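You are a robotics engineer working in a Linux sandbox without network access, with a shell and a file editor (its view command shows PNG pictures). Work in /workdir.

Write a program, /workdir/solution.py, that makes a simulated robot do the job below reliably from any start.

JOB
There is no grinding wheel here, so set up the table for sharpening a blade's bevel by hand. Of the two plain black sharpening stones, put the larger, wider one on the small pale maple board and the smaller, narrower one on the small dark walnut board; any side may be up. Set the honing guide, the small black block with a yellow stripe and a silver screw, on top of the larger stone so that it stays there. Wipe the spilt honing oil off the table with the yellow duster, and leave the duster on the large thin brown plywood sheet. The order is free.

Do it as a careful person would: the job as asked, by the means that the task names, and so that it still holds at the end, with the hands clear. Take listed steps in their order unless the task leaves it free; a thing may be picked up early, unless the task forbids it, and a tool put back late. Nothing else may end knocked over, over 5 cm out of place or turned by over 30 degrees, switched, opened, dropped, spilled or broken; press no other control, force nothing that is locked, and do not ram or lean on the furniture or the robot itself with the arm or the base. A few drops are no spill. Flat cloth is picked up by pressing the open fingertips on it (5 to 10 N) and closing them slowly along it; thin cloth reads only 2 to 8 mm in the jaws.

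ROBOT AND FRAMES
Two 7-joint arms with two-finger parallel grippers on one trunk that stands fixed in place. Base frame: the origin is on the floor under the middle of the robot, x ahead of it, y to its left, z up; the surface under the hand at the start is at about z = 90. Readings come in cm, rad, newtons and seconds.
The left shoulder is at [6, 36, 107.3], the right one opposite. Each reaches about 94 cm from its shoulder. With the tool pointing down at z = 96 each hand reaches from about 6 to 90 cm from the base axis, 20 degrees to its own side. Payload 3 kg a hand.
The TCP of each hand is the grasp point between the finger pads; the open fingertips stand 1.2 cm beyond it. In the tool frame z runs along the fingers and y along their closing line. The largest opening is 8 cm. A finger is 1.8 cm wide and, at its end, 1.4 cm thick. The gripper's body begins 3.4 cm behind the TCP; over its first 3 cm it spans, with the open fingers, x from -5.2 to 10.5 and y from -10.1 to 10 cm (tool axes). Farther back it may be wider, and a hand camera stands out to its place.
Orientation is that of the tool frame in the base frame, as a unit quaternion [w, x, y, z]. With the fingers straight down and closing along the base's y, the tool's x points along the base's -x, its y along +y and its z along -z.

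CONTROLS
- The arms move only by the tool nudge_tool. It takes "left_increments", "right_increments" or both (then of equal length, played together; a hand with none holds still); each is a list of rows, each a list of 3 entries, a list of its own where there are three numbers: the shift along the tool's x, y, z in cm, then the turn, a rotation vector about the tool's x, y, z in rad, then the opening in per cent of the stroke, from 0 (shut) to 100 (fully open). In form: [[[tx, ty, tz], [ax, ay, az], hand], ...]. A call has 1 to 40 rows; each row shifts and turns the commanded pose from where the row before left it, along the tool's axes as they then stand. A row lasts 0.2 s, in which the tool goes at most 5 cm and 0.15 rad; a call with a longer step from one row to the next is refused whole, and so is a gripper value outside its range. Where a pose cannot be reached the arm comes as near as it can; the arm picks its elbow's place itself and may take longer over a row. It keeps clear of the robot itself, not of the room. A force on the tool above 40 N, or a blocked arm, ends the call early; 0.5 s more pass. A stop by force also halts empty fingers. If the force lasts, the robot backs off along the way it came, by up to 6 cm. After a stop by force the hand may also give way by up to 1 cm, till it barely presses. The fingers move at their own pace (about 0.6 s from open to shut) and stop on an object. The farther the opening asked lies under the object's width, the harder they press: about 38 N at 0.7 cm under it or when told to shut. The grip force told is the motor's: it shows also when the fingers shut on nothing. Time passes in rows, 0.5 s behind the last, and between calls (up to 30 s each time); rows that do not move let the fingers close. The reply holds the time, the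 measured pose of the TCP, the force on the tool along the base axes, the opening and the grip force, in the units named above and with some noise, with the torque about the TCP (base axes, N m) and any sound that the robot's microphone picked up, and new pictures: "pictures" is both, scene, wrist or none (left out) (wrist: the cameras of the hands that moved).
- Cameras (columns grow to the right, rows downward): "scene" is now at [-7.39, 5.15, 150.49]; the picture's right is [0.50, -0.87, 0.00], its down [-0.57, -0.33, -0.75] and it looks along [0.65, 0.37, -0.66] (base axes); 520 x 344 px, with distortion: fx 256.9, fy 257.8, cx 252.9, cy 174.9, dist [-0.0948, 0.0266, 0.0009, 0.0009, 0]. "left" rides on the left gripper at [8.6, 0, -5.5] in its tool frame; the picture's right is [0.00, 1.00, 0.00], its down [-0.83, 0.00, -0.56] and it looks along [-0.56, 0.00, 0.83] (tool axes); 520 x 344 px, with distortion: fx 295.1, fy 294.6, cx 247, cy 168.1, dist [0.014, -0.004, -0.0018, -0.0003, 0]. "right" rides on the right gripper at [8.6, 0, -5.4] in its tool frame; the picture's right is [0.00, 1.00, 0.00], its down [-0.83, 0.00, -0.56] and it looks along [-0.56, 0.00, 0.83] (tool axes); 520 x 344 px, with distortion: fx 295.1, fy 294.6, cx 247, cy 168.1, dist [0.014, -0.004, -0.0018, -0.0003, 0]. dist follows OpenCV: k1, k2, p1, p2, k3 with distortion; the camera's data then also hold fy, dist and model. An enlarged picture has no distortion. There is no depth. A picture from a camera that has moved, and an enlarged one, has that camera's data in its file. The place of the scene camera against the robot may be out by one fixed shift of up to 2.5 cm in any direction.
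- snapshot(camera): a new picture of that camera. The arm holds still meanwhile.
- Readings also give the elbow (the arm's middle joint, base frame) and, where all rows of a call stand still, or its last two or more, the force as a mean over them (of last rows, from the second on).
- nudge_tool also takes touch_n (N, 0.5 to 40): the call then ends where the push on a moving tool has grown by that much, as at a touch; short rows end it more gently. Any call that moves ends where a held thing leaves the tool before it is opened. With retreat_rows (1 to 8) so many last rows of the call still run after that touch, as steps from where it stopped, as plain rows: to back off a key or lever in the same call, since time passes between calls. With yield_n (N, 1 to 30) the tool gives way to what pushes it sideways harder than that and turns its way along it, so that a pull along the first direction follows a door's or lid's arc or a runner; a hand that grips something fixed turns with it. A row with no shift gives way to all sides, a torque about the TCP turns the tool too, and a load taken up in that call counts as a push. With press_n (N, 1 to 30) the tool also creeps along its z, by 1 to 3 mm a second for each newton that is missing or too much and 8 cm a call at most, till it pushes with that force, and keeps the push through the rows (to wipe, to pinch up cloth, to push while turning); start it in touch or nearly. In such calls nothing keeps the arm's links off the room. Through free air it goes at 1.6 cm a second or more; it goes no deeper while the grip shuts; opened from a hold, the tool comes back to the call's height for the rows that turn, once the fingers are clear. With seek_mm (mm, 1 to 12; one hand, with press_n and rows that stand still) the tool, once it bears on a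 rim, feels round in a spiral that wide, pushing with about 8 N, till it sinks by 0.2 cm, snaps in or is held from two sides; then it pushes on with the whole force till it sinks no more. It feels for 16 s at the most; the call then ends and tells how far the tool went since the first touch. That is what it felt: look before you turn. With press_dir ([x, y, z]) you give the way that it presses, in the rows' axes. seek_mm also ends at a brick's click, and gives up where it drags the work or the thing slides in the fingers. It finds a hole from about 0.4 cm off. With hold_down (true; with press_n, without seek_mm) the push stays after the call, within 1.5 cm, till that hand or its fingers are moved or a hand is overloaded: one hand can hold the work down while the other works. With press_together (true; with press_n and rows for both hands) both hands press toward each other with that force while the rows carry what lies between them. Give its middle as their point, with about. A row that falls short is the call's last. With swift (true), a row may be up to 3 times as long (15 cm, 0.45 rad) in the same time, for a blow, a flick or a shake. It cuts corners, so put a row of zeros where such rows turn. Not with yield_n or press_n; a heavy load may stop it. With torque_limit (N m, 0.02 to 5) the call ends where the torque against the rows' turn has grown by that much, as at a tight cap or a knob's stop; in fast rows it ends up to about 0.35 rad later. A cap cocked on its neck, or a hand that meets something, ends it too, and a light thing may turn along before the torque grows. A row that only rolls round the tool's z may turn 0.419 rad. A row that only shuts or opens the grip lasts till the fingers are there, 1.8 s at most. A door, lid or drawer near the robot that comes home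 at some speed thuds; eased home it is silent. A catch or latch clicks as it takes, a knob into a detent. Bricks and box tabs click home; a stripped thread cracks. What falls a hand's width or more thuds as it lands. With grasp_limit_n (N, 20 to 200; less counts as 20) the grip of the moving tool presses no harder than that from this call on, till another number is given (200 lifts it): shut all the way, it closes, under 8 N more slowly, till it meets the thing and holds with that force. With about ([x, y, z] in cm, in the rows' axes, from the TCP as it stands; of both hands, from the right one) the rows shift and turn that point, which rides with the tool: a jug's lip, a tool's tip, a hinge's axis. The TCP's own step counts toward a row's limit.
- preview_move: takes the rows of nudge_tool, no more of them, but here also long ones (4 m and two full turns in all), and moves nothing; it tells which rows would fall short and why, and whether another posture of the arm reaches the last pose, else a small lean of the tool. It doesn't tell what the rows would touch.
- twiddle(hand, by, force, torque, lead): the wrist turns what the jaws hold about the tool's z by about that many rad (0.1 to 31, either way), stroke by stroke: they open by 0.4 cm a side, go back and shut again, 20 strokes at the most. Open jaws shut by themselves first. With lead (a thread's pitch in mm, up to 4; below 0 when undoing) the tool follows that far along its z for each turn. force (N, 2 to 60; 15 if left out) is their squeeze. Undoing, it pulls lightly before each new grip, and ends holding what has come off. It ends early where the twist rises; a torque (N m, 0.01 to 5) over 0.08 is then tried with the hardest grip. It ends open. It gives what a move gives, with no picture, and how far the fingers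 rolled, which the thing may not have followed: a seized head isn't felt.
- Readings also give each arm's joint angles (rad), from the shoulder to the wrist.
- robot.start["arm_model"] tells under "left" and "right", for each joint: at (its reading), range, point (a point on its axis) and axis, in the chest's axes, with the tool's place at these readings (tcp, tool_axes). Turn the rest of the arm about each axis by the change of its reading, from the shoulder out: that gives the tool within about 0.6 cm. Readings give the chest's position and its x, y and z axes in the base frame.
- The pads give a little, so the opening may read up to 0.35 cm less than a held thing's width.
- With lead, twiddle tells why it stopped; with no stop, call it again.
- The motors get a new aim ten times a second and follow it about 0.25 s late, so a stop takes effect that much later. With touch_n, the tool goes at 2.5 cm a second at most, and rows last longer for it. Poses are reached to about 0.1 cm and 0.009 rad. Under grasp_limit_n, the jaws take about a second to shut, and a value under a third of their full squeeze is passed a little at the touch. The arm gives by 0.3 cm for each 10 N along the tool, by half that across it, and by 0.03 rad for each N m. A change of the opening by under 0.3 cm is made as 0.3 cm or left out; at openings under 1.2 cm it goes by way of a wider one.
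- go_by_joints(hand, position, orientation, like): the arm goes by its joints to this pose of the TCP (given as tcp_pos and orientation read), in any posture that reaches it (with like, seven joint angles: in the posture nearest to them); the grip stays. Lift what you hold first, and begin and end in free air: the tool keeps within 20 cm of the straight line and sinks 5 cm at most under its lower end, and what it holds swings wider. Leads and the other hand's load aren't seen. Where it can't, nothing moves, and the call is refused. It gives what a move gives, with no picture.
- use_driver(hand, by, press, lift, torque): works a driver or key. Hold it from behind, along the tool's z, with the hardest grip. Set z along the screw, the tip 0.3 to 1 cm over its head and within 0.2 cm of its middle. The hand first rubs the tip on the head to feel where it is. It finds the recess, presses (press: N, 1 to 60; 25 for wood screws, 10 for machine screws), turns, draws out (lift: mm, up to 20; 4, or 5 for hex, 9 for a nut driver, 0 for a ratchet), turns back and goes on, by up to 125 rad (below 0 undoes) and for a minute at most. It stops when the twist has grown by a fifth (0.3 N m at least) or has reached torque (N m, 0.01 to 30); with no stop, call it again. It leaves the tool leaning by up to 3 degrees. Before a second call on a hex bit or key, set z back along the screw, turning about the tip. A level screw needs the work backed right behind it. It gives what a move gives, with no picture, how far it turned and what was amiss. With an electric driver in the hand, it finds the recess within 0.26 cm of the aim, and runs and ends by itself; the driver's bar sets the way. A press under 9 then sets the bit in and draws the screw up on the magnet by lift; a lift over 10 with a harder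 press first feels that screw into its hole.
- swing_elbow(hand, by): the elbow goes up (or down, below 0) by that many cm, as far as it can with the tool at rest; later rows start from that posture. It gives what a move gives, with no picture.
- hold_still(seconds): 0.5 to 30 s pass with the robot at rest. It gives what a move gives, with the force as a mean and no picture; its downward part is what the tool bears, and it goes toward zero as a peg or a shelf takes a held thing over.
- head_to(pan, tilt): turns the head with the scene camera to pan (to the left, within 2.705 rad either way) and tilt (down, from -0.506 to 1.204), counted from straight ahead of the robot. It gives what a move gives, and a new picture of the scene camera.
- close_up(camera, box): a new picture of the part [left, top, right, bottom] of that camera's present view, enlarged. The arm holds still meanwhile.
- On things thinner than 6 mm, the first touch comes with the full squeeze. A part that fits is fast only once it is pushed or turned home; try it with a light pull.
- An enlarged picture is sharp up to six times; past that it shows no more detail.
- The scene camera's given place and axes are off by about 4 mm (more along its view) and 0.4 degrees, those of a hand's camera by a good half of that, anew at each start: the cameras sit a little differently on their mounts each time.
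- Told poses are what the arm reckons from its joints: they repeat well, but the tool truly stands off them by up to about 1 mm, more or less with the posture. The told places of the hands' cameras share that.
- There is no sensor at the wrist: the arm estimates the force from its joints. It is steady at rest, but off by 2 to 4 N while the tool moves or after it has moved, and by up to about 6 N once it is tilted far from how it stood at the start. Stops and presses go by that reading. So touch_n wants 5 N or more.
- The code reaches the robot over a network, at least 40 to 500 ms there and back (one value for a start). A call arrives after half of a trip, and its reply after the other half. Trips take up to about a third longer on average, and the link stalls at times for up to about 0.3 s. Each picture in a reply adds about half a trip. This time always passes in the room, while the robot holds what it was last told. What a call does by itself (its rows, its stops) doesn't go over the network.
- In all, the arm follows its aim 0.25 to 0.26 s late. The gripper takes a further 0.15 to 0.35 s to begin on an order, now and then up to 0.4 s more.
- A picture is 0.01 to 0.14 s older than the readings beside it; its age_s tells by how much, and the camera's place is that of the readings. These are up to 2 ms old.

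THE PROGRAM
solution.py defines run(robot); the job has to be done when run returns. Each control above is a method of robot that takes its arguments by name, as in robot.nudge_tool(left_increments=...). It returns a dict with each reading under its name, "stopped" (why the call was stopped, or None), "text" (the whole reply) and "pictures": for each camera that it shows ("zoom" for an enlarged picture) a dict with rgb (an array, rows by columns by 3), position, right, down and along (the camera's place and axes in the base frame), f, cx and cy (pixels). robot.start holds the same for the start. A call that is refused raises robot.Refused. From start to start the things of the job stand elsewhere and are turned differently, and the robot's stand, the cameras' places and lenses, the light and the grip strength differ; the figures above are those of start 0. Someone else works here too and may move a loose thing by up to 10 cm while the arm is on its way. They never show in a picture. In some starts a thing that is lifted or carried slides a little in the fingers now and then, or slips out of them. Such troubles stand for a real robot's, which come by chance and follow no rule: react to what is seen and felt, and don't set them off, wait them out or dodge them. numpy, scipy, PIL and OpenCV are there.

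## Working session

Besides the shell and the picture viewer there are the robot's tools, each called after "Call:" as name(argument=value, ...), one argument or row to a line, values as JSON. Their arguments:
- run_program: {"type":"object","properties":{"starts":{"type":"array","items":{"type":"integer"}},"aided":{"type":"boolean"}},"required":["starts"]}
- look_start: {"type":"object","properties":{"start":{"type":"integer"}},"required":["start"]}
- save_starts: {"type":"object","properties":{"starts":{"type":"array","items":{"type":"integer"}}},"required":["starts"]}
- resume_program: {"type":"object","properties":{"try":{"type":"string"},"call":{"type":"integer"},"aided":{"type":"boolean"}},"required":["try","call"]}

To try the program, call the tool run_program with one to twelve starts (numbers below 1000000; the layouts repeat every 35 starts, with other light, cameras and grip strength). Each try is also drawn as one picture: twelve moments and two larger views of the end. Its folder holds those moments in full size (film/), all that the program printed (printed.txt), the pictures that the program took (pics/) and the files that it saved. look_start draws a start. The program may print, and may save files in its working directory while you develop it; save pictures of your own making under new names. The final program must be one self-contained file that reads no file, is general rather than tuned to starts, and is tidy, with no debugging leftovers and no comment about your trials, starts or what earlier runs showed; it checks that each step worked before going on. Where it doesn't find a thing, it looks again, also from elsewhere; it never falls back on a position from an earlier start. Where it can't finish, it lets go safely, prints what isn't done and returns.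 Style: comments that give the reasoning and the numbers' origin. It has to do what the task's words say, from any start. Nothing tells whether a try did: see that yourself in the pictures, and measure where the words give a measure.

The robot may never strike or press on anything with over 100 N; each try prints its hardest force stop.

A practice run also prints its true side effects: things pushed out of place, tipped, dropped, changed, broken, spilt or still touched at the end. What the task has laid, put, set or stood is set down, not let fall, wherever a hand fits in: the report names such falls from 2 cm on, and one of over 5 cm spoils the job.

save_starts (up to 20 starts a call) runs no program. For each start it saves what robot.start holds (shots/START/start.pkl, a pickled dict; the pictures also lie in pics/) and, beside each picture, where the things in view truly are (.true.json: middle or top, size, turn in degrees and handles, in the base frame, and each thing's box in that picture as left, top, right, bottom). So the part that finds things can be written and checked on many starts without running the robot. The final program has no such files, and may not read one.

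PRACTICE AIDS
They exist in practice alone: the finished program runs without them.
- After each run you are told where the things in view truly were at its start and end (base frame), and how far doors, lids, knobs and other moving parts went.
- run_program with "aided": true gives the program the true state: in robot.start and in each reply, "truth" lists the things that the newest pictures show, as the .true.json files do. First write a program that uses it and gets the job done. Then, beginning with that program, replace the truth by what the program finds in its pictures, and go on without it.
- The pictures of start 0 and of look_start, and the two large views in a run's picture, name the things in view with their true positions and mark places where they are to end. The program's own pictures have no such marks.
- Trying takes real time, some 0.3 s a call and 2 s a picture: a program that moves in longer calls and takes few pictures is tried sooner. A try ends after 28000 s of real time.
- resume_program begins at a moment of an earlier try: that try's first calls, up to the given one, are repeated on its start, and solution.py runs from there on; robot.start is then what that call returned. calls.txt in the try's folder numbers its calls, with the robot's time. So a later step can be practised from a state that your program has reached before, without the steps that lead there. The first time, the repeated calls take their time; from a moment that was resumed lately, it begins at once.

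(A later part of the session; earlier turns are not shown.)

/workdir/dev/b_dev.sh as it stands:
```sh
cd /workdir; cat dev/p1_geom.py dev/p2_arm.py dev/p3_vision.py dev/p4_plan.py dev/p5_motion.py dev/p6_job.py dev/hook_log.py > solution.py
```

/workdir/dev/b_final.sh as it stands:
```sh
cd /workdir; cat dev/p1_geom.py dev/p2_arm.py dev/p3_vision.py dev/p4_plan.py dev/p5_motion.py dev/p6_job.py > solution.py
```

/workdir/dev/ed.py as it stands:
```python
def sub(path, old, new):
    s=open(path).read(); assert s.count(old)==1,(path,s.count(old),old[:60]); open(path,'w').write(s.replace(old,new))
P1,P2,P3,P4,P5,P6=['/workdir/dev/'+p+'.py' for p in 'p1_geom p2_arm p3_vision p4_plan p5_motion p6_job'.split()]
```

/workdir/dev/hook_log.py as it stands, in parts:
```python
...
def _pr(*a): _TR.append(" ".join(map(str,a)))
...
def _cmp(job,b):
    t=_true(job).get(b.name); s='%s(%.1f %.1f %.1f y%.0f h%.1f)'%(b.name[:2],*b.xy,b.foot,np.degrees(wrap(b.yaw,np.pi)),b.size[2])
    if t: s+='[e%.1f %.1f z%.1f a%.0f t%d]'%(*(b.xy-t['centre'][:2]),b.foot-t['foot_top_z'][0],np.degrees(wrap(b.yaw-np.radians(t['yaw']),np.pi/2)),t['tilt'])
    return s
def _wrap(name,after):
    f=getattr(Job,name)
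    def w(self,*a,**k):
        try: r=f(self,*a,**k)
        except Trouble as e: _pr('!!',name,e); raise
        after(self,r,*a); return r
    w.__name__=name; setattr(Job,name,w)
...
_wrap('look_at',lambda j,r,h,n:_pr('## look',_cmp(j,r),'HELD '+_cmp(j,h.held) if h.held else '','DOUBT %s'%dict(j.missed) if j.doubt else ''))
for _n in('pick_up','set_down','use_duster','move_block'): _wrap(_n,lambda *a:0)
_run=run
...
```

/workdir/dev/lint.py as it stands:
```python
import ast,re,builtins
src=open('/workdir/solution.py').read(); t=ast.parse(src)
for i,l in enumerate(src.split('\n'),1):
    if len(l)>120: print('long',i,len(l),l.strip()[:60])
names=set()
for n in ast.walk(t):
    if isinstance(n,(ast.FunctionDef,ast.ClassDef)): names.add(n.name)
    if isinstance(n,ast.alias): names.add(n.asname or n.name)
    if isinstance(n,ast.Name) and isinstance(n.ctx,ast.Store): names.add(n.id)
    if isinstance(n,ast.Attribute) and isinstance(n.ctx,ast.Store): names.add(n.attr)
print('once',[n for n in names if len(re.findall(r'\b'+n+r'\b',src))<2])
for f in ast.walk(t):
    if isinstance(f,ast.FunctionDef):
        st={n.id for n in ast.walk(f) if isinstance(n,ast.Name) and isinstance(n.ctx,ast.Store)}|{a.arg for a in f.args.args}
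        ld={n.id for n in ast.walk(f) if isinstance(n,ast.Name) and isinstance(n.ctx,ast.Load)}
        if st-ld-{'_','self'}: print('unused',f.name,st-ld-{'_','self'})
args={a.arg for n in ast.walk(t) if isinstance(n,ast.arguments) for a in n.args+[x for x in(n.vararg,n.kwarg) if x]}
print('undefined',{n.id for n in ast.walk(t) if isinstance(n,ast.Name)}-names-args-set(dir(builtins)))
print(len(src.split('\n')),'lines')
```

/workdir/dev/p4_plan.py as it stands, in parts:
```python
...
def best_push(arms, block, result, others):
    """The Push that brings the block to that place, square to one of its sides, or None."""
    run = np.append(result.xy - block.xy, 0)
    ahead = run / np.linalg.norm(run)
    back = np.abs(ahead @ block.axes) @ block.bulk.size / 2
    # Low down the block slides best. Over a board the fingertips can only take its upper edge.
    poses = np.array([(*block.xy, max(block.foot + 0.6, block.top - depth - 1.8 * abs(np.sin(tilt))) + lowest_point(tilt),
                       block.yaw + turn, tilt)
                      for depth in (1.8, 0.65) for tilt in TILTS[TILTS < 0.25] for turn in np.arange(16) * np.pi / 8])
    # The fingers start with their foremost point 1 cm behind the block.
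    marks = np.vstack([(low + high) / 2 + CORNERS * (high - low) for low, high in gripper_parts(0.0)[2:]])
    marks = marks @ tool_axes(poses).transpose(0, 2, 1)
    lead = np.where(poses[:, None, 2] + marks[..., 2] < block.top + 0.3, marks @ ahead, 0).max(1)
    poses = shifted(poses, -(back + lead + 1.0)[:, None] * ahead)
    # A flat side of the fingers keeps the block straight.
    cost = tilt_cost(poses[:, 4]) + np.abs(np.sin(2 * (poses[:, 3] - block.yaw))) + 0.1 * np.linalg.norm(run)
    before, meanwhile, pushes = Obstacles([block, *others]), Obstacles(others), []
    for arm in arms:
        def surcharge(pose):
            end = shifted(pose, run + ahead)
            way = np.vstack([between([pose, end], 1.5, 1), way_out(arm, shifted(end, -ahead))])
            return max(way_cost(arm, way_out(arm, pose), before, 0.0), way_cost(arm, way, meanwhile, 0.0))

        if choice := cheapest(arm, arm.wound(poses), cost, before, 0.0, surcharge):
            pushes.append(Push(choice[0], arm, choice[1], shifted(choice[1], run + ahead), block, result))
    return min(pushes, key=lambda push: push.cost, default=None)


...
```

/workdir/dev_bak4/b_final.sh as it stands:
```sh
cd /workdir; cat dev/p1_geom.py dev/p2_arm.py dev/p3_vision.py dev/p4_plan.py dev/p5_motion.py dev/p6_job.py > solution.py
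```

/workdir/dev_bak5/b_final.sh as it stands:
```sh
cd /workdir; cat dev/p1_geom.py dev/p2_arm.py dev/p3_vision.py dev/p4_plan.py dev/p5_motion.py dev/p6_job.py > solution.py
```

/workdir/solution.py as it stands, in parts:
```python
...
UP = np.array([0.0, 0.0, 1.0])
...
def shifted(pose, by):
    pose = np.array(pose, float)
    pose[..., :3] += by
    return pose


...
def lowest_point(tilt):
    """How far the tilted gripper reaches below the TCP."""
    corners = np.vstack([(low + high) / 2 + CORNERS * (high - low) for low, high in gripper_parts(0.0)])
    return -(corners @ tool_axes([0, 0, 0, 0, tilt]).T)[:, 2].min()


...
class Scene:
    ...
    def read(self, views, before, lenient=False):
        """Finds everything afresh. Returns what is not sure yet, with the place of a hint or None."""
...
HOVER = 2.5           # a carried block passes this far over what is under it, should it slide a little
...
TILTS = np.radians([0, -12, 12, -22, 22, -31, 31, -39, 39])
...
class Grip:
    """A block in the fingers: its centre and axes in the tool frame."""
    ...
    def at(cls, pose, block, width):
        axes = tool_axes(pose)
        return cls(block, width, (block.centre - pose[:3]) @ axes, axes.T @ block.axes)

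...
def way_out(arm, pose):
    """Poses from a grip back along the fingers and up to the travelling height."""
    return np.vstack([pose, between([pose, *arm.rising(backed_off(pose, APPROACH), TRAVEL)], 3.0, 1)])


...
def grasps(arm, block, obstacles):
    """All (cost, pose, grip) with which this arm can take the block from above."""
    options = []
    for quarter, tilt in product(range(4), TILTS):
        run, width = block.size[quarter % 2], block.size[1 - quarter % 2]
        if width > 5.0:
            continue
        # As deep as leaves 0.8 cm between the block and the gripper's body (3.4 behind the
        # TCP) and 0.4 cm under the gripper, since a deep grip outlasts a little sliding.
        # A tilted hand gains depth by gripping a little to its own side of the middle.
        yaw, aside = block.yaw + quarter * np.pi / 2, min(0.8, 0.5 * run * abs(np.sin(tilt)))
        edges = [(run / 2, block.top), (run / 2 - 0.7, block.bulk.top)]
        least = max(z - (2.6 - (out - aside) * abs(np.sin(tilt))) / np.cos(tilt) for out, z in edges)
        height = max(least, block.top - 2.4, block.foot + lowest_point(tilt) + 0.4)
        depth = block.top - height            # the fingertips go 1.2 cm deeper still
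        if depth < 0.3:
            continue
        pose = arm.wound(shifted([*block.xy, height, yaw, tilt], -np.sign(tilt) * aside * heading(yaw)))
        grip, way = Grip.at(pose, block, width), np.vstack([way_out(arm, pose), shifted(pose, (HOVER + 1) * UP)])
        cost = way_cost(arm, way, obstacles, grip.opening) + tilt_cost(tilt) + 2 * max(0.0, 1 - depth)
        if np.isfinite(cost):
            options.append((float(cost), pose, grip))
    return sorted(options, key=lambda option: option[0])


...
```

```bash
cd /workdir && cat dev/p3_vision.py
```

```text
# ------------------------------------------------------------------ seeing

CELL = 0.4            # of the plan of the bench; a pixel is about 0.17 cm from the survey's height
PLAN = np.stack(np.meshgrid(np.arange(-10, 130, CELL), np.arange(-120, 120, CELL), indexing="ij"), -1)
WITHIN_REACH = np.linalg.norm(PLAN, axis=-1) < 108
EDGES = np.array([(a, a | bit) for a in range(8) for bit in (1, 2, 4) if not a & bit])
# Corners of the tip and of the link of one finger in the tool frame, y counted from its pad.
FINGER = [list(product((-1.3, 1.3), (-0.3, 2.1), (-2.0, 1.6))),
          list(product((-1.3, 1.3), (0.5, 2.5), (-1.5, -0.5))) + list(product((-1.5, 1.5), (1.5, 5.0), (-4.0, -3.0)))]


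def ramp(value, zero, one):
    return np.clip((value - zero) / (one - zero), 0, 1)


def near(value, middle, width):
    """1 within `width` of the middle, fading to 0 at twice that."""
    return ramp(np.abs(value - middle), 2 * width, width)


def morph(mask, how, radius):
    disc = cv2.getStructuringElement(cv2.MORPH_ELLIPSE, (2 * round(radius) + 1,) * 2)
    return cv2.morphologyEx(mask.astype(np.uint8), how, disc) > 0


def widened(mask, cm):
    """A mask of the plan with a border of that width added, or taken away if it is negative."""
    if cm < 0:
        return ndimage.distance_transform_edt(mask) > -cm / CELL
    return ndimage.distance_transform_edt(~mask) <= cm / CELL if mask.any() else mask


def bench_outline(wood, solid):
    """The bench top as a mask of the plan, from its bare wood and from that with the boards on it.

    A block, up to 11 cm long, may hide a corner or leave a notch in the edge. Corners are made good by
    adding what has wood near it along both of the bench's directions, and notches by closing with a square.
    """
    along, across = np.gradient(ndimage.gaussian_filter(wood.astype(float), 3))
    yaw = np.angle(np.sum((along + 1j * across) ** 4)) / 4
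    half = round(6.5 / CELL)
    ticks = np.arange(-2 * half, 2 * half + 1)
    cells = np.abs(np.stack(np.meshgrid(ticks, ticks, indexing="ij"), -1) @ turned(yaw)[:2, :2])
    first, second, square = ((cells <= size).all(-1).astype(np.uint8) for size in ((half, 0.6), (0.6, half), half))
    wood = wood.astype(np.uint8)
    cornered = solid | cv2.dilate(wood, first) & cv2.dilate(wood, second)
    return ndimage.binary_fill_holes(cv2.morphologyEx(cornered, cv2.MORPH_CLOSE, square))


def largest_part(mask):
    labels, count = ndimage.label(mask)
    return labels == 1 + np.bincount(labels.ravel())[1:].argmax() if count else mask


def pixels(image, uv):
    """The image's values at a table of pixel positions; 0 outside the picture."""
    parts = np.array_split(uv.astype(np.float32), len(uv) // 30000 + 1)       # OpenCV's limit on rows
    return np.concatenate([cv2.remap(image, part, None, cv2.INTER_LINEAR) for part in parts])


def on_plan(image, xy):
    """The values that a map of the plan has at a table of places."""
    return pixels(image, (xy - PLAN[0, 0])[..., ::-1] / CELL)


class View:
    """A picture of a hand's camera, freed of distortion, with its colours taken relative to
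    the bench's wood so that exposure and colour cast drop out:
    light = log of brightness, red = log of R/G, yellow = log of G/B."""

    def __init__(self, picture, hand):
        self.position = np.array(picture["position"], float)
        self.axes = np.column_stack([picture[key] for key in ("right", "down", "along")])
        self.lens = np.array([[picture["f"], 0, picture["cx"]], [0, picture["fy"], picture["cy"]], [0, 0, 1]])
        rgb = cv2.GaussianBlur(picture["rgb"].astype(np.float32), (0, 0), 0.8) + 1
        layers = cv2.undistort(np.dstack([rgb, np.ones_like(rgb[..., 0])]), self.lens, np.array(picture["dist"]))
        rgb, self.valid = np.maximum(layers[..., :3], 1), layers[..., 3] > 0.99
        for part, side in product(FINGER, (-1, 1)):
            points = (np.array(part) + (0, hand.width / 2, 0)) * (1, side, 1)
            self.valid &= ~self.outline(hand.pose[:3] + points @ hand.axes.T)
        self.colour = np.log(np.dstack([rgb.mean(2), rgb[..., 0] / rgb[..., 1], rgb[..., 1] / rgb[..., 2]]))
        self.light = self.red = self.yellow = None
        rows, columns = np.indices(self.valid.shape)
        rays = np.dstack([columns, rows, np.ones_like(rows)]) @ np.linalg.inv(self.lens).T @ self.axes.T
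        # Where each pixel's ray meets the level of the bench top.
        self.ground = (self.position + rays * (TABLE - self.position[2]) / np.minimum(rays[..., 2:], -0.05))[..., :2]

    def project(self, points):
        seen = (points - self.position) @ self.axes
        return seen[..., :2] / np.maximum(seen[..., 2:], 0.5) * self.lens.diagonal()[:2] + self.lens[:2, 2]

    def outline(self, points):
        """The pixels that a convex body with these corners covers."""
        mask = np.zeros(self.valid.shape, np.uint8)
        cv2.fillConvexPoly(mask, cv2.convexHull(np.round(self.project(points)).astype(np.int32)), 1)
        return mask > 0

    def free(self, hiding):
        """The pixels that neither the fingers nor any of these convex bodies may cover."""
        return self.valid & ~np.any([self.outline(corners) for corners in hiding], axis=0)

    def free_of_duster(self):
        return ~morph(self.likeness(DUSTER) > 0.5, cv2.MORPH_DILATE, 4)

    def sample(self, image, xy, height):
        """The image's values at a table of places."""
        return pixels(image.astype(np.float32), self.project(np.dstack([xy, np.broadcast_to(height, xy.shape[:2])])))

    def balance(self, tint):
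        """Takes the bench's brightness from the pixels of its tint, a (red, yellow) pair."""
        wood = self.valid & (np.abs(self.colour[..., 1:] - tint) < 0.04).all(2) & (self.colour[..., 0] > 4.2)
        light = np.percentile(self.colour[wood, 0], 60) if wood.sum() > 500 else 5.1
        self.light, self.red, self.yellow = np.moveaxis(self.colour - (light, *tint), 2, 0).astype(np.float32)
        return self

    def likeness(self, what):
        """From 0 to 1, whether each pixel could be of that material, in light or in shadow.

        Their (light, red, yellow): bench (0, 0, 0), its reddish plank (0, .10, .04), paper
        (.4, -.17, -.17), maple (.3, -.09, -.03), walnut (-.45, .03, -.02), plywood (-.2, .15, .18),
        oil (-.3, .01, .22), duster (-.2, .03, over .8), black (under -1.2).
        """
        light, red, yellow = self.light, self.red, self.yellow
        black = ramp(light, -0.55, -0.95)
        return {
            LARGE: lambda: black,
            SMALL: lambda: black,
            # Its stripes and its screw are narrow, grey or yellow, and never far from black.
            GUIDE: lambda: np.maximum(ndimage.grey_closing(black, 7),
                                      np.maximum(ramp(red + yellow, -0.1, -0.2), ramp(yellow, 0.3, 0.45))
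                                      * ndimage.grey_dilation(black, 15)),
            "bench": lambda: ramp(light, -0.6, -0.4) * near(red, 0.04, 0.08) * near(yellow, 0.015, 0.05),
            "oil": lambda: ramp(light, -1.0, -0.7) * near(red, 0.01, 0.05) * near(yellow, 0.27, 0.11),
            DUSTER: lambda: ramp(light, -1.7, -1.3) * ramp(yellow, 0.4, 0.7) * ramp(red, 0.35, 0.25),
            MAPLE: lambda: ramp(red - 0.3 * light, 0.12, 0.02) * near(yellow, -0.02, 0.09),
            WALNUT: lambda: ramp(light, -0.1, -0.25) * ramp(light, -2.2, -1.7) * near(yellow, 0.02, 0.12),
            PLYWOOD: lambda: ramp(light, -1.1, -0.8) * near(red, 0.18, 0.08) * near(yellow, 0.22, 0.09),
        }[what]()

    def relief(self, name):
        """An image that steps up by 1 or more across that thing's outline, from outside to inside."""
        if name == MAPLE:
            # No step up from black: against the floor, a corner of the bench would pass for maple.
            return (self.light - 2 * self.red + self.yellow) / 0.25 + 20 * morph(self.light < -1.1, cv2.MORPH_DILATE, 1)
        if name == PLYWOOD:
            return (self.red + self.yellow) / 0.15
        if name == GUIDE:
            return np.maximum(-ndimage.grey_opening(self.light, 7) / 0.5, 1.6 * self.likeness(GUIDE))
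        return -self.light / (0.27 if name == WALNUT else 0.5)


def bench_tint(views):
    """The commonest tint near that of pale wood, (.17, .14) give or take .06 of colour cast."""
    colours = np.vstack([view.colour[view.valid & (view.colour[..., 0] > 4.5), 1:] for view in views])
    counts, *ticks = np.histogram2d(*colours.T, bins=80, range=[(0, 0.4)] * 2)
    tints = np.stack(np.meshgrid(*(t[:-1] + 0.0025 for t in ticks), indexing="ij"), -1)
    weight = ndimage.gaussian_filter(counts, 2.5) * np.exp(-((tints - (0.17, 0.14)) ** 2).sum(-1) / (2 * 0.06 ** 2))
    return tints.reshape(-1, 2)[weight.argmax()]


def plan_of(views, what, height=TABLE, hiding=(), places=PLAN):
    """For each place, the mean likeness to that material in the views that show it, or NaN."""
    sums = np.zeros(places.shape[:2] + (2,))
    for view in views:
        shown = view.free(hiding) & (view.light > -1.3)
        if what != DUSTER:
            shown &= view.free_of_duster()
        sums += view.sample(np.dstack([view.likeness(what) * shown, shown]), places, height)
    return np.where(sums[..., 1] > 0.9, sums[..., 0] / np.maximum(sums[..., 1], 0.9), np.nan)


@dataclass(frozen=True)
class Fit:
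    """How the pictures bear a box out, in cm of its outline: edge found, wrong colour, in view."""
    box: Box
    found: float
    wrong: float
    seen: float

    @property
    def merit(self):
        """Near 1 if all is right; a few cm of outline alone count for little."""
        return (self.found - self.wrong) / (self.seen + 6.0)

    @property
    def rank(self):
        """The merit with more weight on how much was seen, for choosing between rival places."""
        return (self.found - self.wrong) / (self.seen + 18.0)

    def sure(self, lenient):
        """A good match, and more outline than one view of a block shows (up to 20 cm)."""
        if lenient:
            return self.merit > 0.35 and self.found > 12
        return self.merit > (0.45 if self.box.name == GUIDE else 0.55) and self.found > 24


class Finder:
    """Finds one block or board by matching its outline, known from its size, with the edges
    in some pictures. Edges, unlike colours, hold up in the shadow of the hand."""

    def __init__(self, views, name, others, footing, hiding=()):
        self.views, self.name, self.footing, self.layers = views, name, footing, []
        self.supports = [box for box in others if name in BLOCK_SIZE and (box.name in BOARD_SIZE or name == GUIDE)]
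        hiding = [*hiding, *(box.grown(0.25).corners() for box in others if box.name in BLOCK_SIZE)]
        for view in views:
            shown = view.free(hiding) & (name in BLOCK_SIZE or view.free_of_duster())
            floor = on_plan(footing, view.ground) < 0.3
            self.layers.append(np.dstack([view.relief(name), view.likeness(name), shown, floor]).astype(np.float32))

    def weigh(self, k, size, centres, axes, reach):
        """Rows of (found, wrong, seen) in view k for boxes of one size, comparing the pixels
        `reach` cm to either side of the outline."""
        view, layers, size = self.views[k], self.layers[k], np.array(size)
        if self.name in BLOCK_SIZE:                   # rounded edges make them look a little smaller
            size = size - 0.15
        elif self.name != WALNUT:                     # the sides are shaded: only the top shows its colour
            centres, size = centres + size[2] / 2 * UP, size * (1, 1, 0)
        # An edge is on the outline if just one of its two faces is turned to the camera.
        eye = (view.position - centres)[:, None] @ axes
        box, edge = np.nonzero((eye * CORNERS[EDGES].sum(1) > size / 2).sum(2) == 1)
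        ends = (centres[:, None] + (CORNERS * size) @ axes.transpose(0, 2, 1))[box[:, None], EDGES[edge]]
        scale = view.lens[0, 0] / np.maximum((ends.mean(1) - view.position) @ view.axes[:, 2], 3.0)
        uv = view.project(ends)
        run = uv[:, 1] - uv[:, 0]
        length = np.linalg.norm(run, axis=1) + 1e-6
        out = run[:, ::-1] * (1, -1) / length[:, None]
        outward = np.sign((out * (uv[:, 0] - view.project(centres)[box])).sum(1))
        out *= (outward * np.maximum(2.0, reach * scale))[:, None]       # 2 pixels at least, for the blur
        points = uv[:, :1] + np.linspace(0.1, 0.9, 9)[:, None] * run[:, None]
        inside, outside = pixels(layers, points - out[:, None]), pixels(layers, points + out[:, None])
        step = ramp(inside[..., 0] - outside[..., 0], 0.3, 1.0)
        shown = (inside[..., 2] > 0.99) & (outside[..., 2] > 0.99)
        wrong, seen = 1 - inside[..., 1], 1
        if self.name in BLOCK_SIZE:
            # The floor is as dark as a block. So black that goes on outside speaks against a block,
            # unless that stands on the bench and is just seen against the floor.
            footing = on_plan(self.footing, centres[box, None, :2])
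            merged = inside[..., 1] * outside[..., 1] * (1 - step)
            excused = merged * outside[..., 3] * ramp(footing, 0.0, 1.0)
            wrong, seen = wrong + 0.6 * (merged - excused) + ramp(footing, 0.0, -2.0), 1 - excused
        return np.column_stack([np.bincount(box, (value * shown).mean(1) * length / scale, len(centres))
                                for value in (step * inside[..., 1], wrong, seen)])

    def weigh_all(self, size, centres, axes, reach, play=0.0):
        """The same over all views, each of which may be off sideways by `play` cm."""
        total, count = 0, len(centres)
        shifts = play * np.array(list(product((0, -1, 1, -0.5, 0.5), repeat=2)) if play else [(0, 0)])
        for k, view in enumerate(self.views):
            moved = (centres[:, None] + shifts @ view.axes[:, :2].T).reshape(-1, 3)
            weights = self.weigh(k, size, moved, np.repeat(axes, len(shifts), 0), reach).reshape(count, -1, 3)
            total = total + weights[np.arange(count), (weights[..., 0] - weights[..., 1]).argmax(1)]
        return total

    def climb(self, size, place, guesses, reaches, lever):
        """Improves each guess, a few numbers that `place` turns into centre and axes, from coarse
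        to fine; the last is an angle with that lever. Gives the guesses and their weights."""
        count, length = guesses.shape
        moves = np.array(list(product((0.0, -1.0, 1.0), repeat=length)))
        moves[:, -1] /= lever
        for reach, stride in product(reaches, (0.8, 0.5, 0.3)):
            tries = (guesses[:, None] + moves * stride * reach).reshape(-1, length)
            weights = sum(self.weigh_all(size, *place(tries), share * reach) for share in (1.0, 0.5))
            best = (weights[:, 0] - weights[:, 1]).reshape(count, -1).argmax(1)
            guesses = tries.reshape(count, -1, length)[np.arange(count), best]
        # The cameras' told places are off by about 0.3 cm, so several views disagree by as much.
        play = 0.4 if len(self.views) > 1 else 0.0
        return guesses, self.weigh_all(size, *place(guesses), 0.5 if self.name in BOARD_SIZE else 0.3, play)

    def resting(self, size):
        """How (x, y, yaw) place a box of that size on whatever is under its middle."""
        return lambda rows: (np.column_stack([rows[:, :2], support_height(rows[:, :2], self.supports) + size[2] / 2]),
                             turned(rows[:, 2]))

    def settle(self, size, guesses):
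        place, coarse = self.resting(size), 1.3 if self.name in BOARD_SIZE else 0.7
        rows, weights = self.climb(size, place, guesses, coarse * np.array([1, 0.6, 0.35]), np.hypot(*size[:2]) / 2)
        feet = place(rows)[0][:, 2] - size[2] / 2
        return [Fit(Box(self.name, size, row[:2], row[2], foot), *weight)
                for row, foot, weight in zip(rows, feet, weights)]

    def refit(self, box):
        return self.settle(box.size, np.array([[*box.xy, box.yaw]]))[0]

    def search(self, region, sizes=None):
        """The best fits with the middle in that region of the plan, by default lying on any side."""
        board = self.name in BOARD_SIZE
        stride = 4 if board else 2
        places = PLAN[::stride, ::stride][(region & WITHIN_REACH)[::stride, ::stride]]
        if not len(places):
            return []
        a, b, c = (BOARD_SIZE if board else BLOCK_SIZE)[self.name]
        fits = []
        for size in sizes or ([(a, b, c)] if board else [(a, b, c), (c, a, b), (b, c, a)]):
            place = self.resting(size)
            # Only places at which the box's middle could be of the right material are tried.
            height = place(np.column_stack([places, np.zeros(len(places))]))[0][:, 2:]
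            votes = np.zeros((len(places), 2))
            for view, layers in zip(self.views, self.layers):
                could, shown = layers[..., 1], layers[..., 2]
                if board:                             # it may lie under the duster or under a block
                    could, shown = np.where((shown > 0) & (view.light > -0.9), could, 0.8), view.valid
                blurred = cv2.blur(np.dstack([could * shown, shown]).astype(np.float32), (41, 41) if board else (9, 9))
                votes += view.sample(blurred, places[:, None], height)[:, 0]
            share = votes[:, 0] / (votes[:, 1] + 0.1)
            seeds = places[np.argsort(-share)[:min(len(share) if board else 500, np.sum(share > 0.45))]]
            if not len(seeds):
                continue
            lever = np.hypot(*size[:2]) / 2
            yaws = np.arange(0, np.pi, np.pi / np.clip(round(2.2 * lever), 8, 24))
            rows = np.column_stack([np.repeat(seeds, len(yaws), 0), np.tile(yaws, len(seeds))])
            found, wrong, seen = self.weigh_all(size, *place(rows), 1.3 if board else 0.7).T
            rows, starts = rows[np.argsort(-(found - wrong) / (seen + 12))], []
            while len(rows) and len(starts) < 10:
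                starts.append(rows[0])
                apart = np.hypot(np.linalg.norm(rows[:, :2] - rows[0, :2], axis=1),
                                 lever * wrap(rows[:, 2] - rows[0, 2], np.pi))
                rows = rows[apart > 0.8 * stride]
            fits += self.settle(size, np.array(starts))
        return sorted(fits, key=lambda fit: -fit.rank)


class Scene:
    """Where everything is, as far as the pictures have shown it."""

    def __init__(self):
        self.things = {}              # blocks and boards by name
        self.cloth = Patch([], CELL)
        self.oil = Patch([], CELL)    # what is left of the oil
        self.spill = None             # the oil as first seen
        # For each cell of the plan, how far it lies inside the bench top's outline, up to the drawing.
        self.footing = np.zeros(PLAN.shape[:2], np.float32)

    def others(self, name):
        return [box for box in self.things.values() if box.name != name]

    def hiding(self):
        return [box.grown(0.4).corners() for box in self.things.values() if box.name in BLOCK_SIZE]

    def read(self, views, before, lenient=False):
        """Finds everything afresh. Returns what is not sure yet, with the place of a hint or None."""
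        cloth = largest_part(morph(plan_of(views, DUSTER, TABLE + 1) > 0.5, cv2.MORPH_OPEN, 2))
        self.cloth = Patch(PLAN[cloth], CELL)
        wood = plan_of(views, "bench") > 0.5
        solid = morph(wood | widened(cloth, 1.5), cv2.MORPH_OPEN, 2)
        self.things, fits = {}, {}

        def odds(fit):
            """Things are likelier to be where they were last seen."""
            last = before.get(fit.box.name)
            return fit.rank + 0.12 * (last is not None and np.linalg.norm(fit.box.centre - last.centre) < 2.0)

        def candidates(name, others, region):
            finder = Finder(views, name, others, self.footing)
            return finder.search(region) + ([finder.refit(before[name])] if name in before else [])

        def take(name, found):
            if found:
                fits[name] = max(found, key=odds)
                self.things[name] = fits[name].box

        around = widened(largest_part(solid), 10)
        for name in BOARD_SIZE:
            take(name, candidates(name, [], around))
        for board in self.things.values():
            solid |= board.inset(PLAN) > -0.5
        solid = largest_part(solid)
        zone = bench_outline(morph(solid & wood, cv2.MORPH_OPEN, 2), solid)
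        inward, outward = (ndimage.distance_transform_edt(mask) * CELL for mask in (zone, ~zone))
        self.footing = (inward - outward).astype(np.float32)
        # The smaller outline also fits fairly well into the larger stone, so they are chosen as a pair.
        stones = [candidates(name, self.others(name), zone) for name in (LARGE, SMALL)]
        pairs = sorted(((odds(large) + odds(small), large, small) for large, small in product(*stones)
                        if max(large.box.inset(small.box.xy), small.box.inset(large.box.xy)) < -1.0),
                       key=lambda pair: -pair[0])
        for fit in pairs[0][1:] if pairs else ():
            take(fit.box.name, [fit])
        # Seen from their narrow sides the two look alike.
        alike = not lenient and any(
            score > pairs[0][0] - 0.12 and np.linalg.norm(large.box.xy - self.things[SMALL].xy) < 2.4
            for score, large, _ in pairs)
        take(GUIDE, candidates(GUIDE, self.others(GUIDE), zone))
        for name, box in list(self.things.items()):
            take(name, [Finder(views, name, self.others(name), self.footing).refit(box)])
        self.read_oil(views)

        unsure = {name: fits[name].box.xy if name in fits else None for name in (*BOARD_SIZE, *BLOCK_SIZE)
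                  if name not in fits or not fits[name].sure(lenient) or name in (LARGE, SMALL) and alike}
        if self.cloth.area < 40:                      # even bunched up it covers twice that
            unsure[DUSTER] = self.cloth.xy
        return unsure

    def read_oil(self, views):
        """Finds the puddle or, once that is known, what is left of it, if the pictures show that."""
        if self.spill is None:
            olive = (plan_of(views, "oil", hiding=self.hiding()) > 0.5) & (self.footing > 1.5)
            olive &= support_height(PLAN, [box.grown(0.5) for box in self.things.values()]) == TABLE
            # Glare leaves white streaks in the puddle.
            puddle = largest_part(morph(morph(olive, cv2.MORPH_CLOSE, 2), cv2.MORPH_OPEN, 2))
            if puddle.sum() * CELL ** 2 > 6:
                self.spill = self.oil = Patch(PLAN[ndimage.binary_fill_holes(puddle)], CELL)
            return
        fine = 0.1
        places = self.spill.xy + np.stack(np.meshgrid(*[np.arange(-6, 6, fine)] * 2, indexing="ij"), -1)
        olive = plan_of(views, "oil", hiding=self.hiding(), places=places)
        hidden = np.isnan(olive) | (support_height(places, [box.grown(0.3) for box in self.things.values()]) > TABLE)
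        # Specks under 3 mm across are the wood's grain or the camera's.
        left = morph((olive > 0.4) & ~hidden, cv2.MORPH_OPEN, 1)
        if left.sum() * fine ** 2 > 0.25:
            self.oil = Patch(places[left], fine)
        elif np.mean(hidden[self.spill.covers(places)]) < 0.2:
            self.oil = Patch([], fine)

    def finder(self, view, name, held):
        """A finder for one near picture, some of which may be hidden by a block in the fingers."""
        if held is None:
            return Finder([view], name, self.others(name), self.footing)
        others = [box for box in self.others(name) if box.name != held.name]
        return Finder([view], name, others, self.footing, [held.grown(0.3).corners()])

    def follow(self, view, name, held, lenient):
        """Finds that thing again in one picture, as far as 12 cm from where it was. If lenient,
        a picture that shows neither it nor its empty place leaves it where it was."""
        box = self.things[name]
        finder = self.finder(view, name, held)
        stay = finder.refit(box)
        # Only a near picture tells which side of the guide is up.
        found = finder.search((np.linalg.norm(PLAN - box.xy, axis=-1) < 12) & (self.footing > 0),
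                              None if name == GUIDE else [box.size])
        fit = max([stay, *(fit for fit in found if moved_little(box, fit.box, 1.2, 0.25))], key=lambda fit: fit.rank)
        if found and found[0].merit > max(0.45, fit.merit + 0.15):
            fit = found[0]
        if fit.merit > 0.25 and fit.wrong < 0.3 * fit.seen:
            self.things[name] = fit.box
        elif not lenient or self.gone(view, name, held):
            raise Trouble(f"the {name} is not where it was")

    def gone(self, view, name, held):
        """Does the picture clearly show that the thing is no longer in its place?"""
        fit = self.finder(view, name, held).refit(self.things[name])
        if name in BOARD_SIZE:
            return fit.seen > 20 and fit.found < 0.35 * fit.seen
        return fit.seen > 10 and fit.wrong > 0.45 * fit.seen

    def duster_stayed(self, view):
        """Is there cloth where it should be, and no more than a fringe of it elsewhere?"""
        yellow, should = plan_of([view], DUSTER, TABLE + 1, self.hiding()), self.cloth.covers(PLAN)
        return (np.sum((yellow < 0.5) & widened(should, -1.5)) + np.sum((yellow > 0.5) & ~widened(should, 2.0))
                < 0.04 * should.sum())
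```

```bash
cd /workdir && sh dev/b_final.sh && python3 dev/lint.py; awk 'length>120{print FILENAME": "FNR": "length}' dev/p[1-6]_*.py; cat dev/ed.py; cat dev/summ.py; ls runs | tail -30
```

```text
long 960 121 grip, way = Grip.at(pose, block, width), np.vstack([way_out(
long 1052 122 poses = np.array([(*block.xy, max(block.foot + 0.6, block.to
once []
undefined {'trouble'}
1946 lines
dev/p4_plan.py: 167: 121
dev/p4_plan.py: 259: 122
def sub(path, old, new):
    s=open(path).read(); assert s.count(old)==1,(path,s.count(old),old[:60]); open(path,'w').write(s.replace(old,new))
P1,P2,P3,P4,P5,P6=['/workdir/dev/'+p+'.py' for p in 'p1_geom p2_arm p3_vision p4_plan p5_motion p6_job'.split()]
import json,pickle,sys
for s in map(int,sys.argv[1:]):
    d=pickle.load(open(f'shots/{s}/start.pkl','rb'))
    print('==',s,d['left_tcp_pos'],d['right_tcp_pos'],d['head pan, tilt'],d['chest position'], d['left_orientation'], d['right_orientation'])
    seen={}
    for c in('scene','left','right'):
        for t in json.load(open(f'shots/{s}/pics/000_{c}.true.json'))['things']:
            seen[(t['name'],tuple(t['centre']))]=t
    for k,t in sorted(seen.items()):
        print('   ',t['name'][:16].ljust(16),t['centre'],t.get('size',t.get('corners')),t.get('yaw'),t.get('tilt'),t.get('foot_top_z',t.get('top_z')))
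011_start78
011_start82
011_start83
011_start86
011_start88
011_start89
012_start20
012_start21
012_start22
012_start23
012_start24
012_start25
012_start26
012_start27
012_start28
012_start29
012_start30
012_start31
013_start32
013_start33
013_start34
013_start55
013_start56
013_start57
013_start58
013_start59
013_start60
013_start61
013_start62
013_start64
```

```bash
cd /workdir && python3 - <<'E'
exec(open('/workdir/dev/ed.py').read())
sub(P4,'''                grip, way = Grip.at(pose, block, width), np.vstack([way_out(arm, pose), shifted(pose, (HOVER + 1) * UP)])
''','''                grip = Grip.at(pose, block, width)
                way = np.vstack([way_out(arm, pose), shifted(pose, (HOVER + 1) * UP)])
''')
sub(P4,'''    poses = np.array([(*block.xy, max(block.foot + 0.6, block.top - depth - 1.8 * abs(np.sin(tilt))) + lowest_point(tilt),
                       block.yaw + turn, tilt)
                      for depth in (1.8, 0.65) for tilt in TILTS[TILTS < 0.25] for turn in np.arange(16) * np.pi / 8])
''','''    levels = [(max(block.foot + 0.6, block.top - depth - 1.8 * abs(np.sin(tilt))) + lowest_point(tilt), tilt)
              for depth in (1.8, 0.65) for tilt in TILTS[TILTS < 0.25]]
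    poses = np.array([(*block.xy, z, block.yaw + turn, tilt)
                      for z, tilt in levels for turn in np.arange(16) * np.pi / 8])
''')
E
python3 - <<'E'
s=open('/workdir/dev/hook_log.py').read()
s=s.replace("for _n in('pick_up','set_down','use_duster','move_block')","_wrap('next_plan',lambda j,r:_pr('## plan',type(r).__name__,j.goal,'%.1f'%r.cost if r else '', r.arm.hand if r else '', (_cmp(j,r.result), getattr(r,'grasp',getattr(r,'start',None)).round(2)) if hasattr(r,'result') else ''))\nfor _n in('pick_up','set_down','use_duster','move_block','push_block')")
open('/workdir/dev/hook_log.py','w').write(s)
E
sh dev/b_final.sh && python3 dev/lint.py; sh dev/b_dev.sh; python3 -c "import ast;ast.parse(open('/workdir/solution.py').read())"; cat /tmp/mc3.a /tmp/mc3.b
```

```text
once []
undefined {'trouble'}
1948 lines
0 ok ho (3.0, 7.0, 2.6) [48 17] z90.0 1s l:ho
```

Call:
run_program(
  starts=[33,59,4,1,56,89],
  aided=true,
)

```text
start 33: the program ran to its end; ended at 379 s after 157 calls; force stops 0; side effects: none; picture: runs/015_start33/film.png
truly, at the start (base frame, cm): sharpening stone middle [38.3, -27.0, 95.4], turned -147.0 degrees; figured maple sample middle [75.7, -29.0, 90.9], turned -135.0 degrees; sharpening stone middle [76.7, -12.2, 95.2], turned 75.0 degrees; walnut cover plate middle [84.9, -21.2, 90.6], turned -135.0 degrees; honing guide middle [62.0, -24.0, 92.2], turned 171.0 degrees; yellow duster middle [97.0, 2.0, 90.4], its own corners [[94.3, 17.8, 90.6], [81.8, 0.3, 90.5], [99.7, -13.0, 90.5], [112.4, 3.5, 90.6]], 96% lying open; thin plywood offcut middle [56.6, -45.2, 90.3], turned -45.0 degrees
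truly, at the end (base frame, cm): sharpening stone middle [75.9, -28.9, 97.2], turned 0.0 degrees; figured maple sample middle [75.7, -29.0, 90.9], turned -135.0 degrees; sharpening stone middle [84.9, -20.9, 96.4], turned 89.0 degrees; walnut cover plate middle [84.9, -21.2, 90.6], turned -135.0 degrees; honing guide middle [76.0, -29.0, 104.8], turned 177.0 degrees; yellow duster middle [58.3, -43.4, 92.6], its own corners [[55.7, -47.5, 90.9], [50.5, -44.9, 90.9], [52.5, -42.6, 90.9], [62.6, -44.3, 90.9]], 24% lying open; thin plywood offcut middle [56.6, -45.2, 90.3], turned -45.0 degrees; guitar drawing middle [91.4, -58.0, 90.1], its own corners [[118.7, 0.3, 91.8], [37.3, -86.1, 97.0], [64.6, -115.3, 91.9], [148.3, -28.9, 92.2]], 100% lying open; laminated neck blank middle [94.4, -63.7, 92.7], turned -132.0 degrees
truly, parts that move: bevel tongue turns from 0 (shut) to 175 (open) degrees: 9 at the start, 9 to 9 on the way, 9 at the end

start 59: the program ran to its end; ended at 358 s after 161 calls; force stops 0; side effects: none; picture: runs/015_start59/film.png
truly, at the start (base frame, cm): sharpening stone middle [33.8, 8.8, 95.4], turned 101.0 degrees; figured maple sample middle [48.5, 37.4, 90.9], turned 57.0 degrees; sharpening stone middle [26.5, 51.0, 95.2], turned 20.0 degrees; walnut cover plate middle [47.4, 57.7, 90.6], turned -14.0 degrees; honing guide middle [27.5, 10.0, 92.2], turned -79.0 degrees; yellow duster middle [47.2, 75.2, 90.5], its own corners [[34.0, 84.3, 90.6], [38.3, 63.2, 90.4], [59.4, 66.2, 90.5], [57.1, 87.1, 90.6]], 94% lying open; thin plywood offcut middle [49.4, 10.7, 90.3], turned 0.0 degrees
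truly, at the end (base frame, cm): sharpening stone middle [48.4, 37.5, 97.2], turned 102.0 degrees; figured maple sample middle [48.5, 37.4, 90.9], turned 57.0 degrees; sharpening stone middle [46.8, 57.9, 96.4], turned 16.0 degrees; walnut cover plate middle [47.4, 57.7, 90.6], turned -14.0 degrees; honing guide middle [48.3, 37.6, 104.8], turned -76.0 degrees; yellow duster middle [48.9, 10.6, 92.6], its own corners [[46.6, 18.7, 90.9], [49.0, 11.6, 90.8], [47.9, 1.5, 90.9], [49.3, 3.6, 90.9]], 30% lying open; thin plywood offcut middle [49.4, 10.7, 90.3], turned 0.0 degrees
truly, parts that move: bevel tongue turns from 0 (shut) to 175 (open) degrees: 9 at the start, 9 to 9 on the way, 9 at the end; bevel locking knob turns from 0 (shut) to 120 (open) degrees: 0 at the start, 0 to 0 on the way, 0 at the end

start 4: the program ran to its end; ended at 379 s after 176 calls; force stops 0; side effects: none; picture: runs/015_start4/film.png
truly, at the start (base frame, cm): sharpening stone middle [33.5, 51.4, 95.4], turned 59.0 degrees; figured maple sample middle [49.0, 43.0, 90.9], turned -90.0 degrees; sharpening stone middle [42.6, 34.7, 95.2], turned 9.0 degrees; walnut cover plate middle [49.9, 62.7, 90.6], turned 157.0 degrees; honing guide middle [22.5, 17.1, 92.2], turned -113.0 degrees; yellow duster middle [42.1, 80.3, 90.5], its own corners [[28.8, 89.3, 90.6], [33.3, 68.2, 90.5], [54.1, 71.3, 90.5], [52.0, 92.0, 90.6]], 93% lying open; thin plywood offcut middle [43.0, 16.7, 90.3], turned -91.0 degrees
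truly, at the end (base frame, cm): sharpening stone middle [48.8, 43.0, 97.2], turned 45.0 degrees; figured maple sample middle [49.0, 43.0, 90.9], turned -90.0 degrees; sharpening stone middle [49.9, 63.2, 96.4], turned 6.0 degrees; walnut cover plate middle [49.9, 62.7, 90.6], turned 157.0 degrees; honing guide middle [48.6, 43.2, 104.8], turned -130.0 degrees; yellow duster middle [42.4, 15.7, 92.6], its own corners [[44.0, 19.6, 90.9], [42.4, 7.4, 91.2], [35.7, 18.1, 90.9], [46.4, 20.8, 91.1]], 26% lying open; thin plywood offcut middle [43.0, 16.7, 90.3], turned -91.0 degrees
truly, parts that move: bevel tongue turns from 0 (shut) to 175 (open) degrees: 9 at the start, 9 to 9 on the way, 9 at the end
Trouble: the left hand stopped in row 4 (left hand): the held thing left the tool; the commanded pose is now the measured one.

start 1: the program ran to its end; ended at 290 s after 137 calls; force stops 0; side effects: none; picture: runs/015_start1/film.png
truly, at the start (base frame, cm): sharpening stone middle [62.1, 18.7, 95.4], turned 116.0 degrees; figured maple sample middle [72.1, -4.2, 90.9], turned -135.0 degrees; sharpening stone middle [79.6, 18.8, 95.2], turned 125.0 degrees; walnut cover plate middle [86.3, 8.0, 90.6], turned 42.0 degrees; honing guide middle [54.2, 2.9, 92.2], turned 31.0 degrees; yellow duster middle [93.5, 26.7, 90.4], its own corners [[90.8, 42.6, 90.6], [78.2, 25.1, 90.5], [96.1, 11.7, 90.5], [108.9, 28.3, 90.6]], 96% lying open; thin plywood offcut middle [53.0, -20.5, 90.3], turned -45.0 degrees
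truly, at the end (base frame, cm): sharpening stone middle [72.2, -4.0, 97.2], turned 106.0 degrees; figured maple sample middle [72.1, -4.2, 90.9], turned -135.0 degrees; sharpening stone middle [86.6, 8.2, 96.4], turned 72.0 degrees; walnut cover plate middle [86.3, 8.0, 90.6], turned 42.0 degrees; honing guide middle [72.2, -4.0, 104.8], turned 105.0 degrees; yellow duster middle [51.3, -21.7, 92.5], its own corners [[50.8, -18.4, 90.9], [46.7, -30.4, 90.9], [43.8, -22.5, 90.9], [56.0, -19.4, 90.8]], 32% lying open; thin plywood offcut middle [53.0, -20.5, 90.3], turned -45.0 degrees
truly, parts that move: bevel tongue turns from 0 (shut) to 175 (open) degrees: 9 at the start, 9 to 9 on the way, 9 at the end

start 56: the program ran to its end; ended at 329 s after 147 calls; force stops 0; side effects: none; picture: runs/015_start56/film.png
truly, at the start (base frame, cm): sharpening stone middle [44.6, -21.2, 95.4], turned 110.0 degrees; figured maple sample middle [65.0, -12.6, 90.9], turned -44.0 degrees; sharpening stone middle [79.3, -3.1, 95.2], turned -157.0 degrees; walnut cover plate middle [84.4, -14.5, 90.6], turned -52.0 degrees; honing guide middle [53.5, -6.9, 92.2], turned -126.0 degrees; yellow duster middle [93.5, 5.5, 90.4], its own corners [[90.8, 21.4, 90.6], [78.2, 3.9, 90.5], [96.1, -9.5, 90.5], [108.9, 7.1, 90.6]], 96% lying open; thin plywood offcut middle [53.0, -41.7, 90.3], turned -45.0 degrees
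truly, at the end (base frame, cm): sharpening stone middle [65.1, -12.6, 97.2], turned 76.0 degrees; figured maple sample middle [65.0, -12.6, 90.9], turned -44.0 degrees; sharpening stone middle [84.7, -14.1, 96.4], turned -170.0 degrees; walnut cover plate middle [84.4, -14.5, 90.6], turned -52.0 degrees; honing guide middle [65.5, -12.6, 104.8], turned -106.0 degrees; yellow duster middle [52.9, -42.0, 92.3], its own corners [[52.1, -36.1, 90.9], [44.7, -41.3, 91.9], [46.9, -36.4, 90.9], [56.1, -46.0, 90.9]], 28% lying open; thin plywood offcut middle [53.0, -41.7, 90.3], turned -45.0 degrees
truly, parts that move: bevel locking knob turns from 0 (shut) to 120 (open) degrees: 0 at the start, 0 to 0 on the way, 0 at the end; bevel tongue turns from 0 (shut) to 175 (open) degrees: 9 at the start, 9 to 9 on the way, 9 at the end

start 89: the program ran to its end; ended at 372 s after 170 calls; force stops 0; side effects: none; picture: runs/015_start89/film.png
truly, at the start (base frame, cm): sharpening stone middle [35.2, -24.5, 95.4], turned -98.0 degrees; figured maple sample middle [72.1, -25.4, 90.9], turned -135.0 degrees; sharpening stone middle [48.9, -12.6, 95.2], turned 122.0 degrees; walnut cover plate middle [83.8, -5.6, 90.6], turned 36.0 degrees; honing guide middle [58.5, -15.3, 92.2], turned -75.0 degrees; yellow duster middle [93.7, 5.7, 90.5], its own corners [[90.8, 21.4, 90.6], [78.5, 3.5, 90.4], [95.8, -9.2, 90.5], [109.1, 7.1, 90.6]], 95% lying open; thin plywood offcut middle [49.3, -44.0, 90.3], turned 132.0 degrees
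truly, at the end (base frame, cm): sharpening stone middle [72.1, -25.1, 97.2], turned -178.0 degrees; figured maple sample middle [72.1, -25.4, 90.9], turned -135.0 degrees; sharpening stone middle [84.5, -6.1, 96.4], turned -172.0 degrees; walnut cover plate middle [84.0, -6.0, 90.6], turned 38.0 degrees; honing guide middle [72.1, -25.5, 104.8], turned 1.0 degrees; yellow duster middle [49.1, -43.7, 92.3], its own corners [[43.2, -38.7, 90.9], [39.9, -45.2, 91.0], [45.7, -39.3, 90.9], [47.5, -42.1, 90.9]], 29% lying open; thin plywood offcut middle [49.3, -44.0, 90.3], turned 132.0 degrees
truly, parts that move: bevel tongue turns from 0 (shut) to 175 (open) degrees: 9 at the start, 9 to 9 on the way, 9 at the end
```

```bash
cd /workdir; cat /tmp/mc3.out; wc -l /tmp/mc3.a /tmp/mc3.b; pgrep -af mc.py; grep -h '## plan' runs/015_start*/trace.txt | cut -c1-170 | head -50
```

```text
70
  35 /tmp/mc3.a
  35 /tmp/mc3.b
  70 total
## plan Move duster 1.0 right ('la(72.0 -4.0 91.8 y-74 h10.8)[e9.9 -22.7 z1.8 a-10 t0]', array([61.71, 18.56, 98.4 ,  3.59, -0.21]))
## plan Move duster 1.3 left ('sm(85.6 8.0 91.2 y72 h10.5)[e6.0 -10.8 z1.2 a37 t0]', array([78.79, 18.35, 98.1 , -2.5 , -0.54]))
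## plan Dusting duster 3.6 left 
## plan Move honing guide 1.9 right ('ho(72.1 -3.8 102.6 y-66 h3.0)[e17.9 -6.7 z12.6 a-7 t0]', array([54.13,  3.06, 91.9 ,  0.54,  0.  ]))
## plan NoneType honing guide   
## plan Move duster 0.9 right ('sm(84.2 -21.4 91.2 y90 h10.5)[e7.5 -9.2 z1.2 a15 t0]', array([ 76.03, -12.34,  98.1 ,   2.78,  -0.38]))
## plan Dusting duster 10.8 right 
## plan Move larger stone 1.3 right ('la(75.2 -29.4 91.8 y1 h10.8)[e36.9 -2.4 z1.8 a-32 t0]', array([ 38.66, -27.14,  98.6 ,   0.6 ,  -0.38]))
## plan Move honing guide 1.8 right ('ho(76.1 -29.0 102.6 y0 h3.0)[e14.1 -5.0 z12.6 a9 t0]', array([ 61.63, -24.51,  91.9 ,  -0.15,   0.  ]))
## plan Move honing guide 0.3 right ('ho(75.9 -29.2 102.6 y1 h3.0)[e12.3 -12.1 z12.6 a7 t0]', array([ 6.333e+01, -1.753e+01,  9.190e+01, -9.000e-02,  0.000e+00]))
## plan NoneType honing guide   
## plan Move duster 1.1 left ('la(49.1 43.2 91.8 y44 h10.8)[e15.6 -8.2 z1.8 a-15 t0]', array([34.02, 52.07, 98.67,  1.02, -0.54]))
## plan Dusting duster 4.0 left 
## plan Move smaller stone 1.6 left ('sm(49.7 62.8 91.2 y7 h10.5)[e7.1 28.1 z1.2 a-2 t0]', array([42.78, 34.49, 98.1 , -1.43, -0.38]))
## plan Move honing guide 5.6 right ('ho(36.6 34.8 90.0 y21 h3.0)[e14.1 17.7 z0.0 a44 t0]', array([22.34, 16.28, 92.28,  4.29, -0.21]))
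## plan Move honing guide 2.7 left ('ho(48.9 43.3 102.6 y44 h3.0)[e11.9 8.4 z12.6 a23 t0]', array([37.27, 35.06, 92.28,  0.36, -0.21]))
## plan Move honing guide 5.0 left ('ho(48.9 43.3 102.6 y46 h3.0)[e11.9 8.1 z12.6 a27 t0]', array([37.81, 35.49, 92.28,  0.3 , -0.21]))
## plan NoneType honing guide   
## plan Move duster 0.9 right ('sm(84.2 -14.0 91.2 y8 h10.5)[e4.9 -10.9 z1.2 a-15 t0]', array([78.8 , -3.18, 98.13,  3.54, -0.38]))
## plan Dusting duster 11.1 right 
## plan Move larger stone 0.2 right ('la(65.0 -12.4 91.8 y-74 h10.8)[e20.4 8.8 z1.8 a-4 t0]', array([ 44.53, -21.17,  98.4 ,   0.31,   0.  ]))
## plan Move honing guide 0.1 right ('la(65.0 -12.8 91.8 y77 h10.8)[e0.1 0.1 z0.0 a-30 t0]', array([ 64.97, -12.84, 100.2 ,   3.43,   0.  ]))
## plan Move honing guide 1.6 right ('ho(65.3 -12.6 102.6 y76 h3.0)[e11.8 -5.7 z12.6 a22 t0]', array([53.71, -6.69, 91.9 ,  0.96,  0.  ]))
## plan NoneType honing guide   
## plan Move duster 1.8 left ('sm(32.6 38.9 90.0 y19 h10.5)[e6.1 -12.1 z0.0 a-1 t0]', array([27.32, 51.46, 98.1 ,  0.33, -0.68]))
## plan Dusting duster 3.7 left 
## plan Move smaller stone 1.3 left ('sm(47.5 57.9 91.2 y17 h10.5)[e15.3 19.1 z1.2 a-2 t0]', array([33.02, 39.23, 98.1 ,  0.32, -0.68]))
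## plan Move larger stone 0.6 left ('la(48.7 37.3 91.8 y-76 h10.8)[e14.9 28.5 z1.8 a3 t0]', array([34.05,  8.76, 98.4 ,  0.21, -0.21]))
## plan Move honing guide 2.1 left ('ho(48.5 37.5 102.6 y-78 h3.0)[e21.0 27.5 z12.6 a1 t0]', array([27.78,  9.17, 92.28, -1.39, -0.21]))
## plan NoneType honing guide   
## plan Dusting duster 14.7 left 
## plan Dusting duster 0.9 right 
## plan Move smaller stone 1.4 right ('sm(83.3 -5.9 91.2 y7 h10.5)[e34.4 6.7 z1.2 a-25 t0]', array([ 48.07, -12.34,  98.13,   2.11,  -0.38]))
## plan Move larger stone 1.6 right ('la(71.8 -25.5 91.8 y1 h10.8)[e36.6 -1.0 z1.8 a9 t0]', array([ 35.41, -24.46,  98.4 ,  -0.14,  -0.54]))
## plan Move honing guide 0.3 right ('ho(72.0 -25.3 102.6 y2 h3.0)[e13.5 -10.0 z12.6 a-13 t0]', array([ 58.06, -15.19,  91.9 ,   1.87,   0.  ]))
## plan NoneType honing guide   
```

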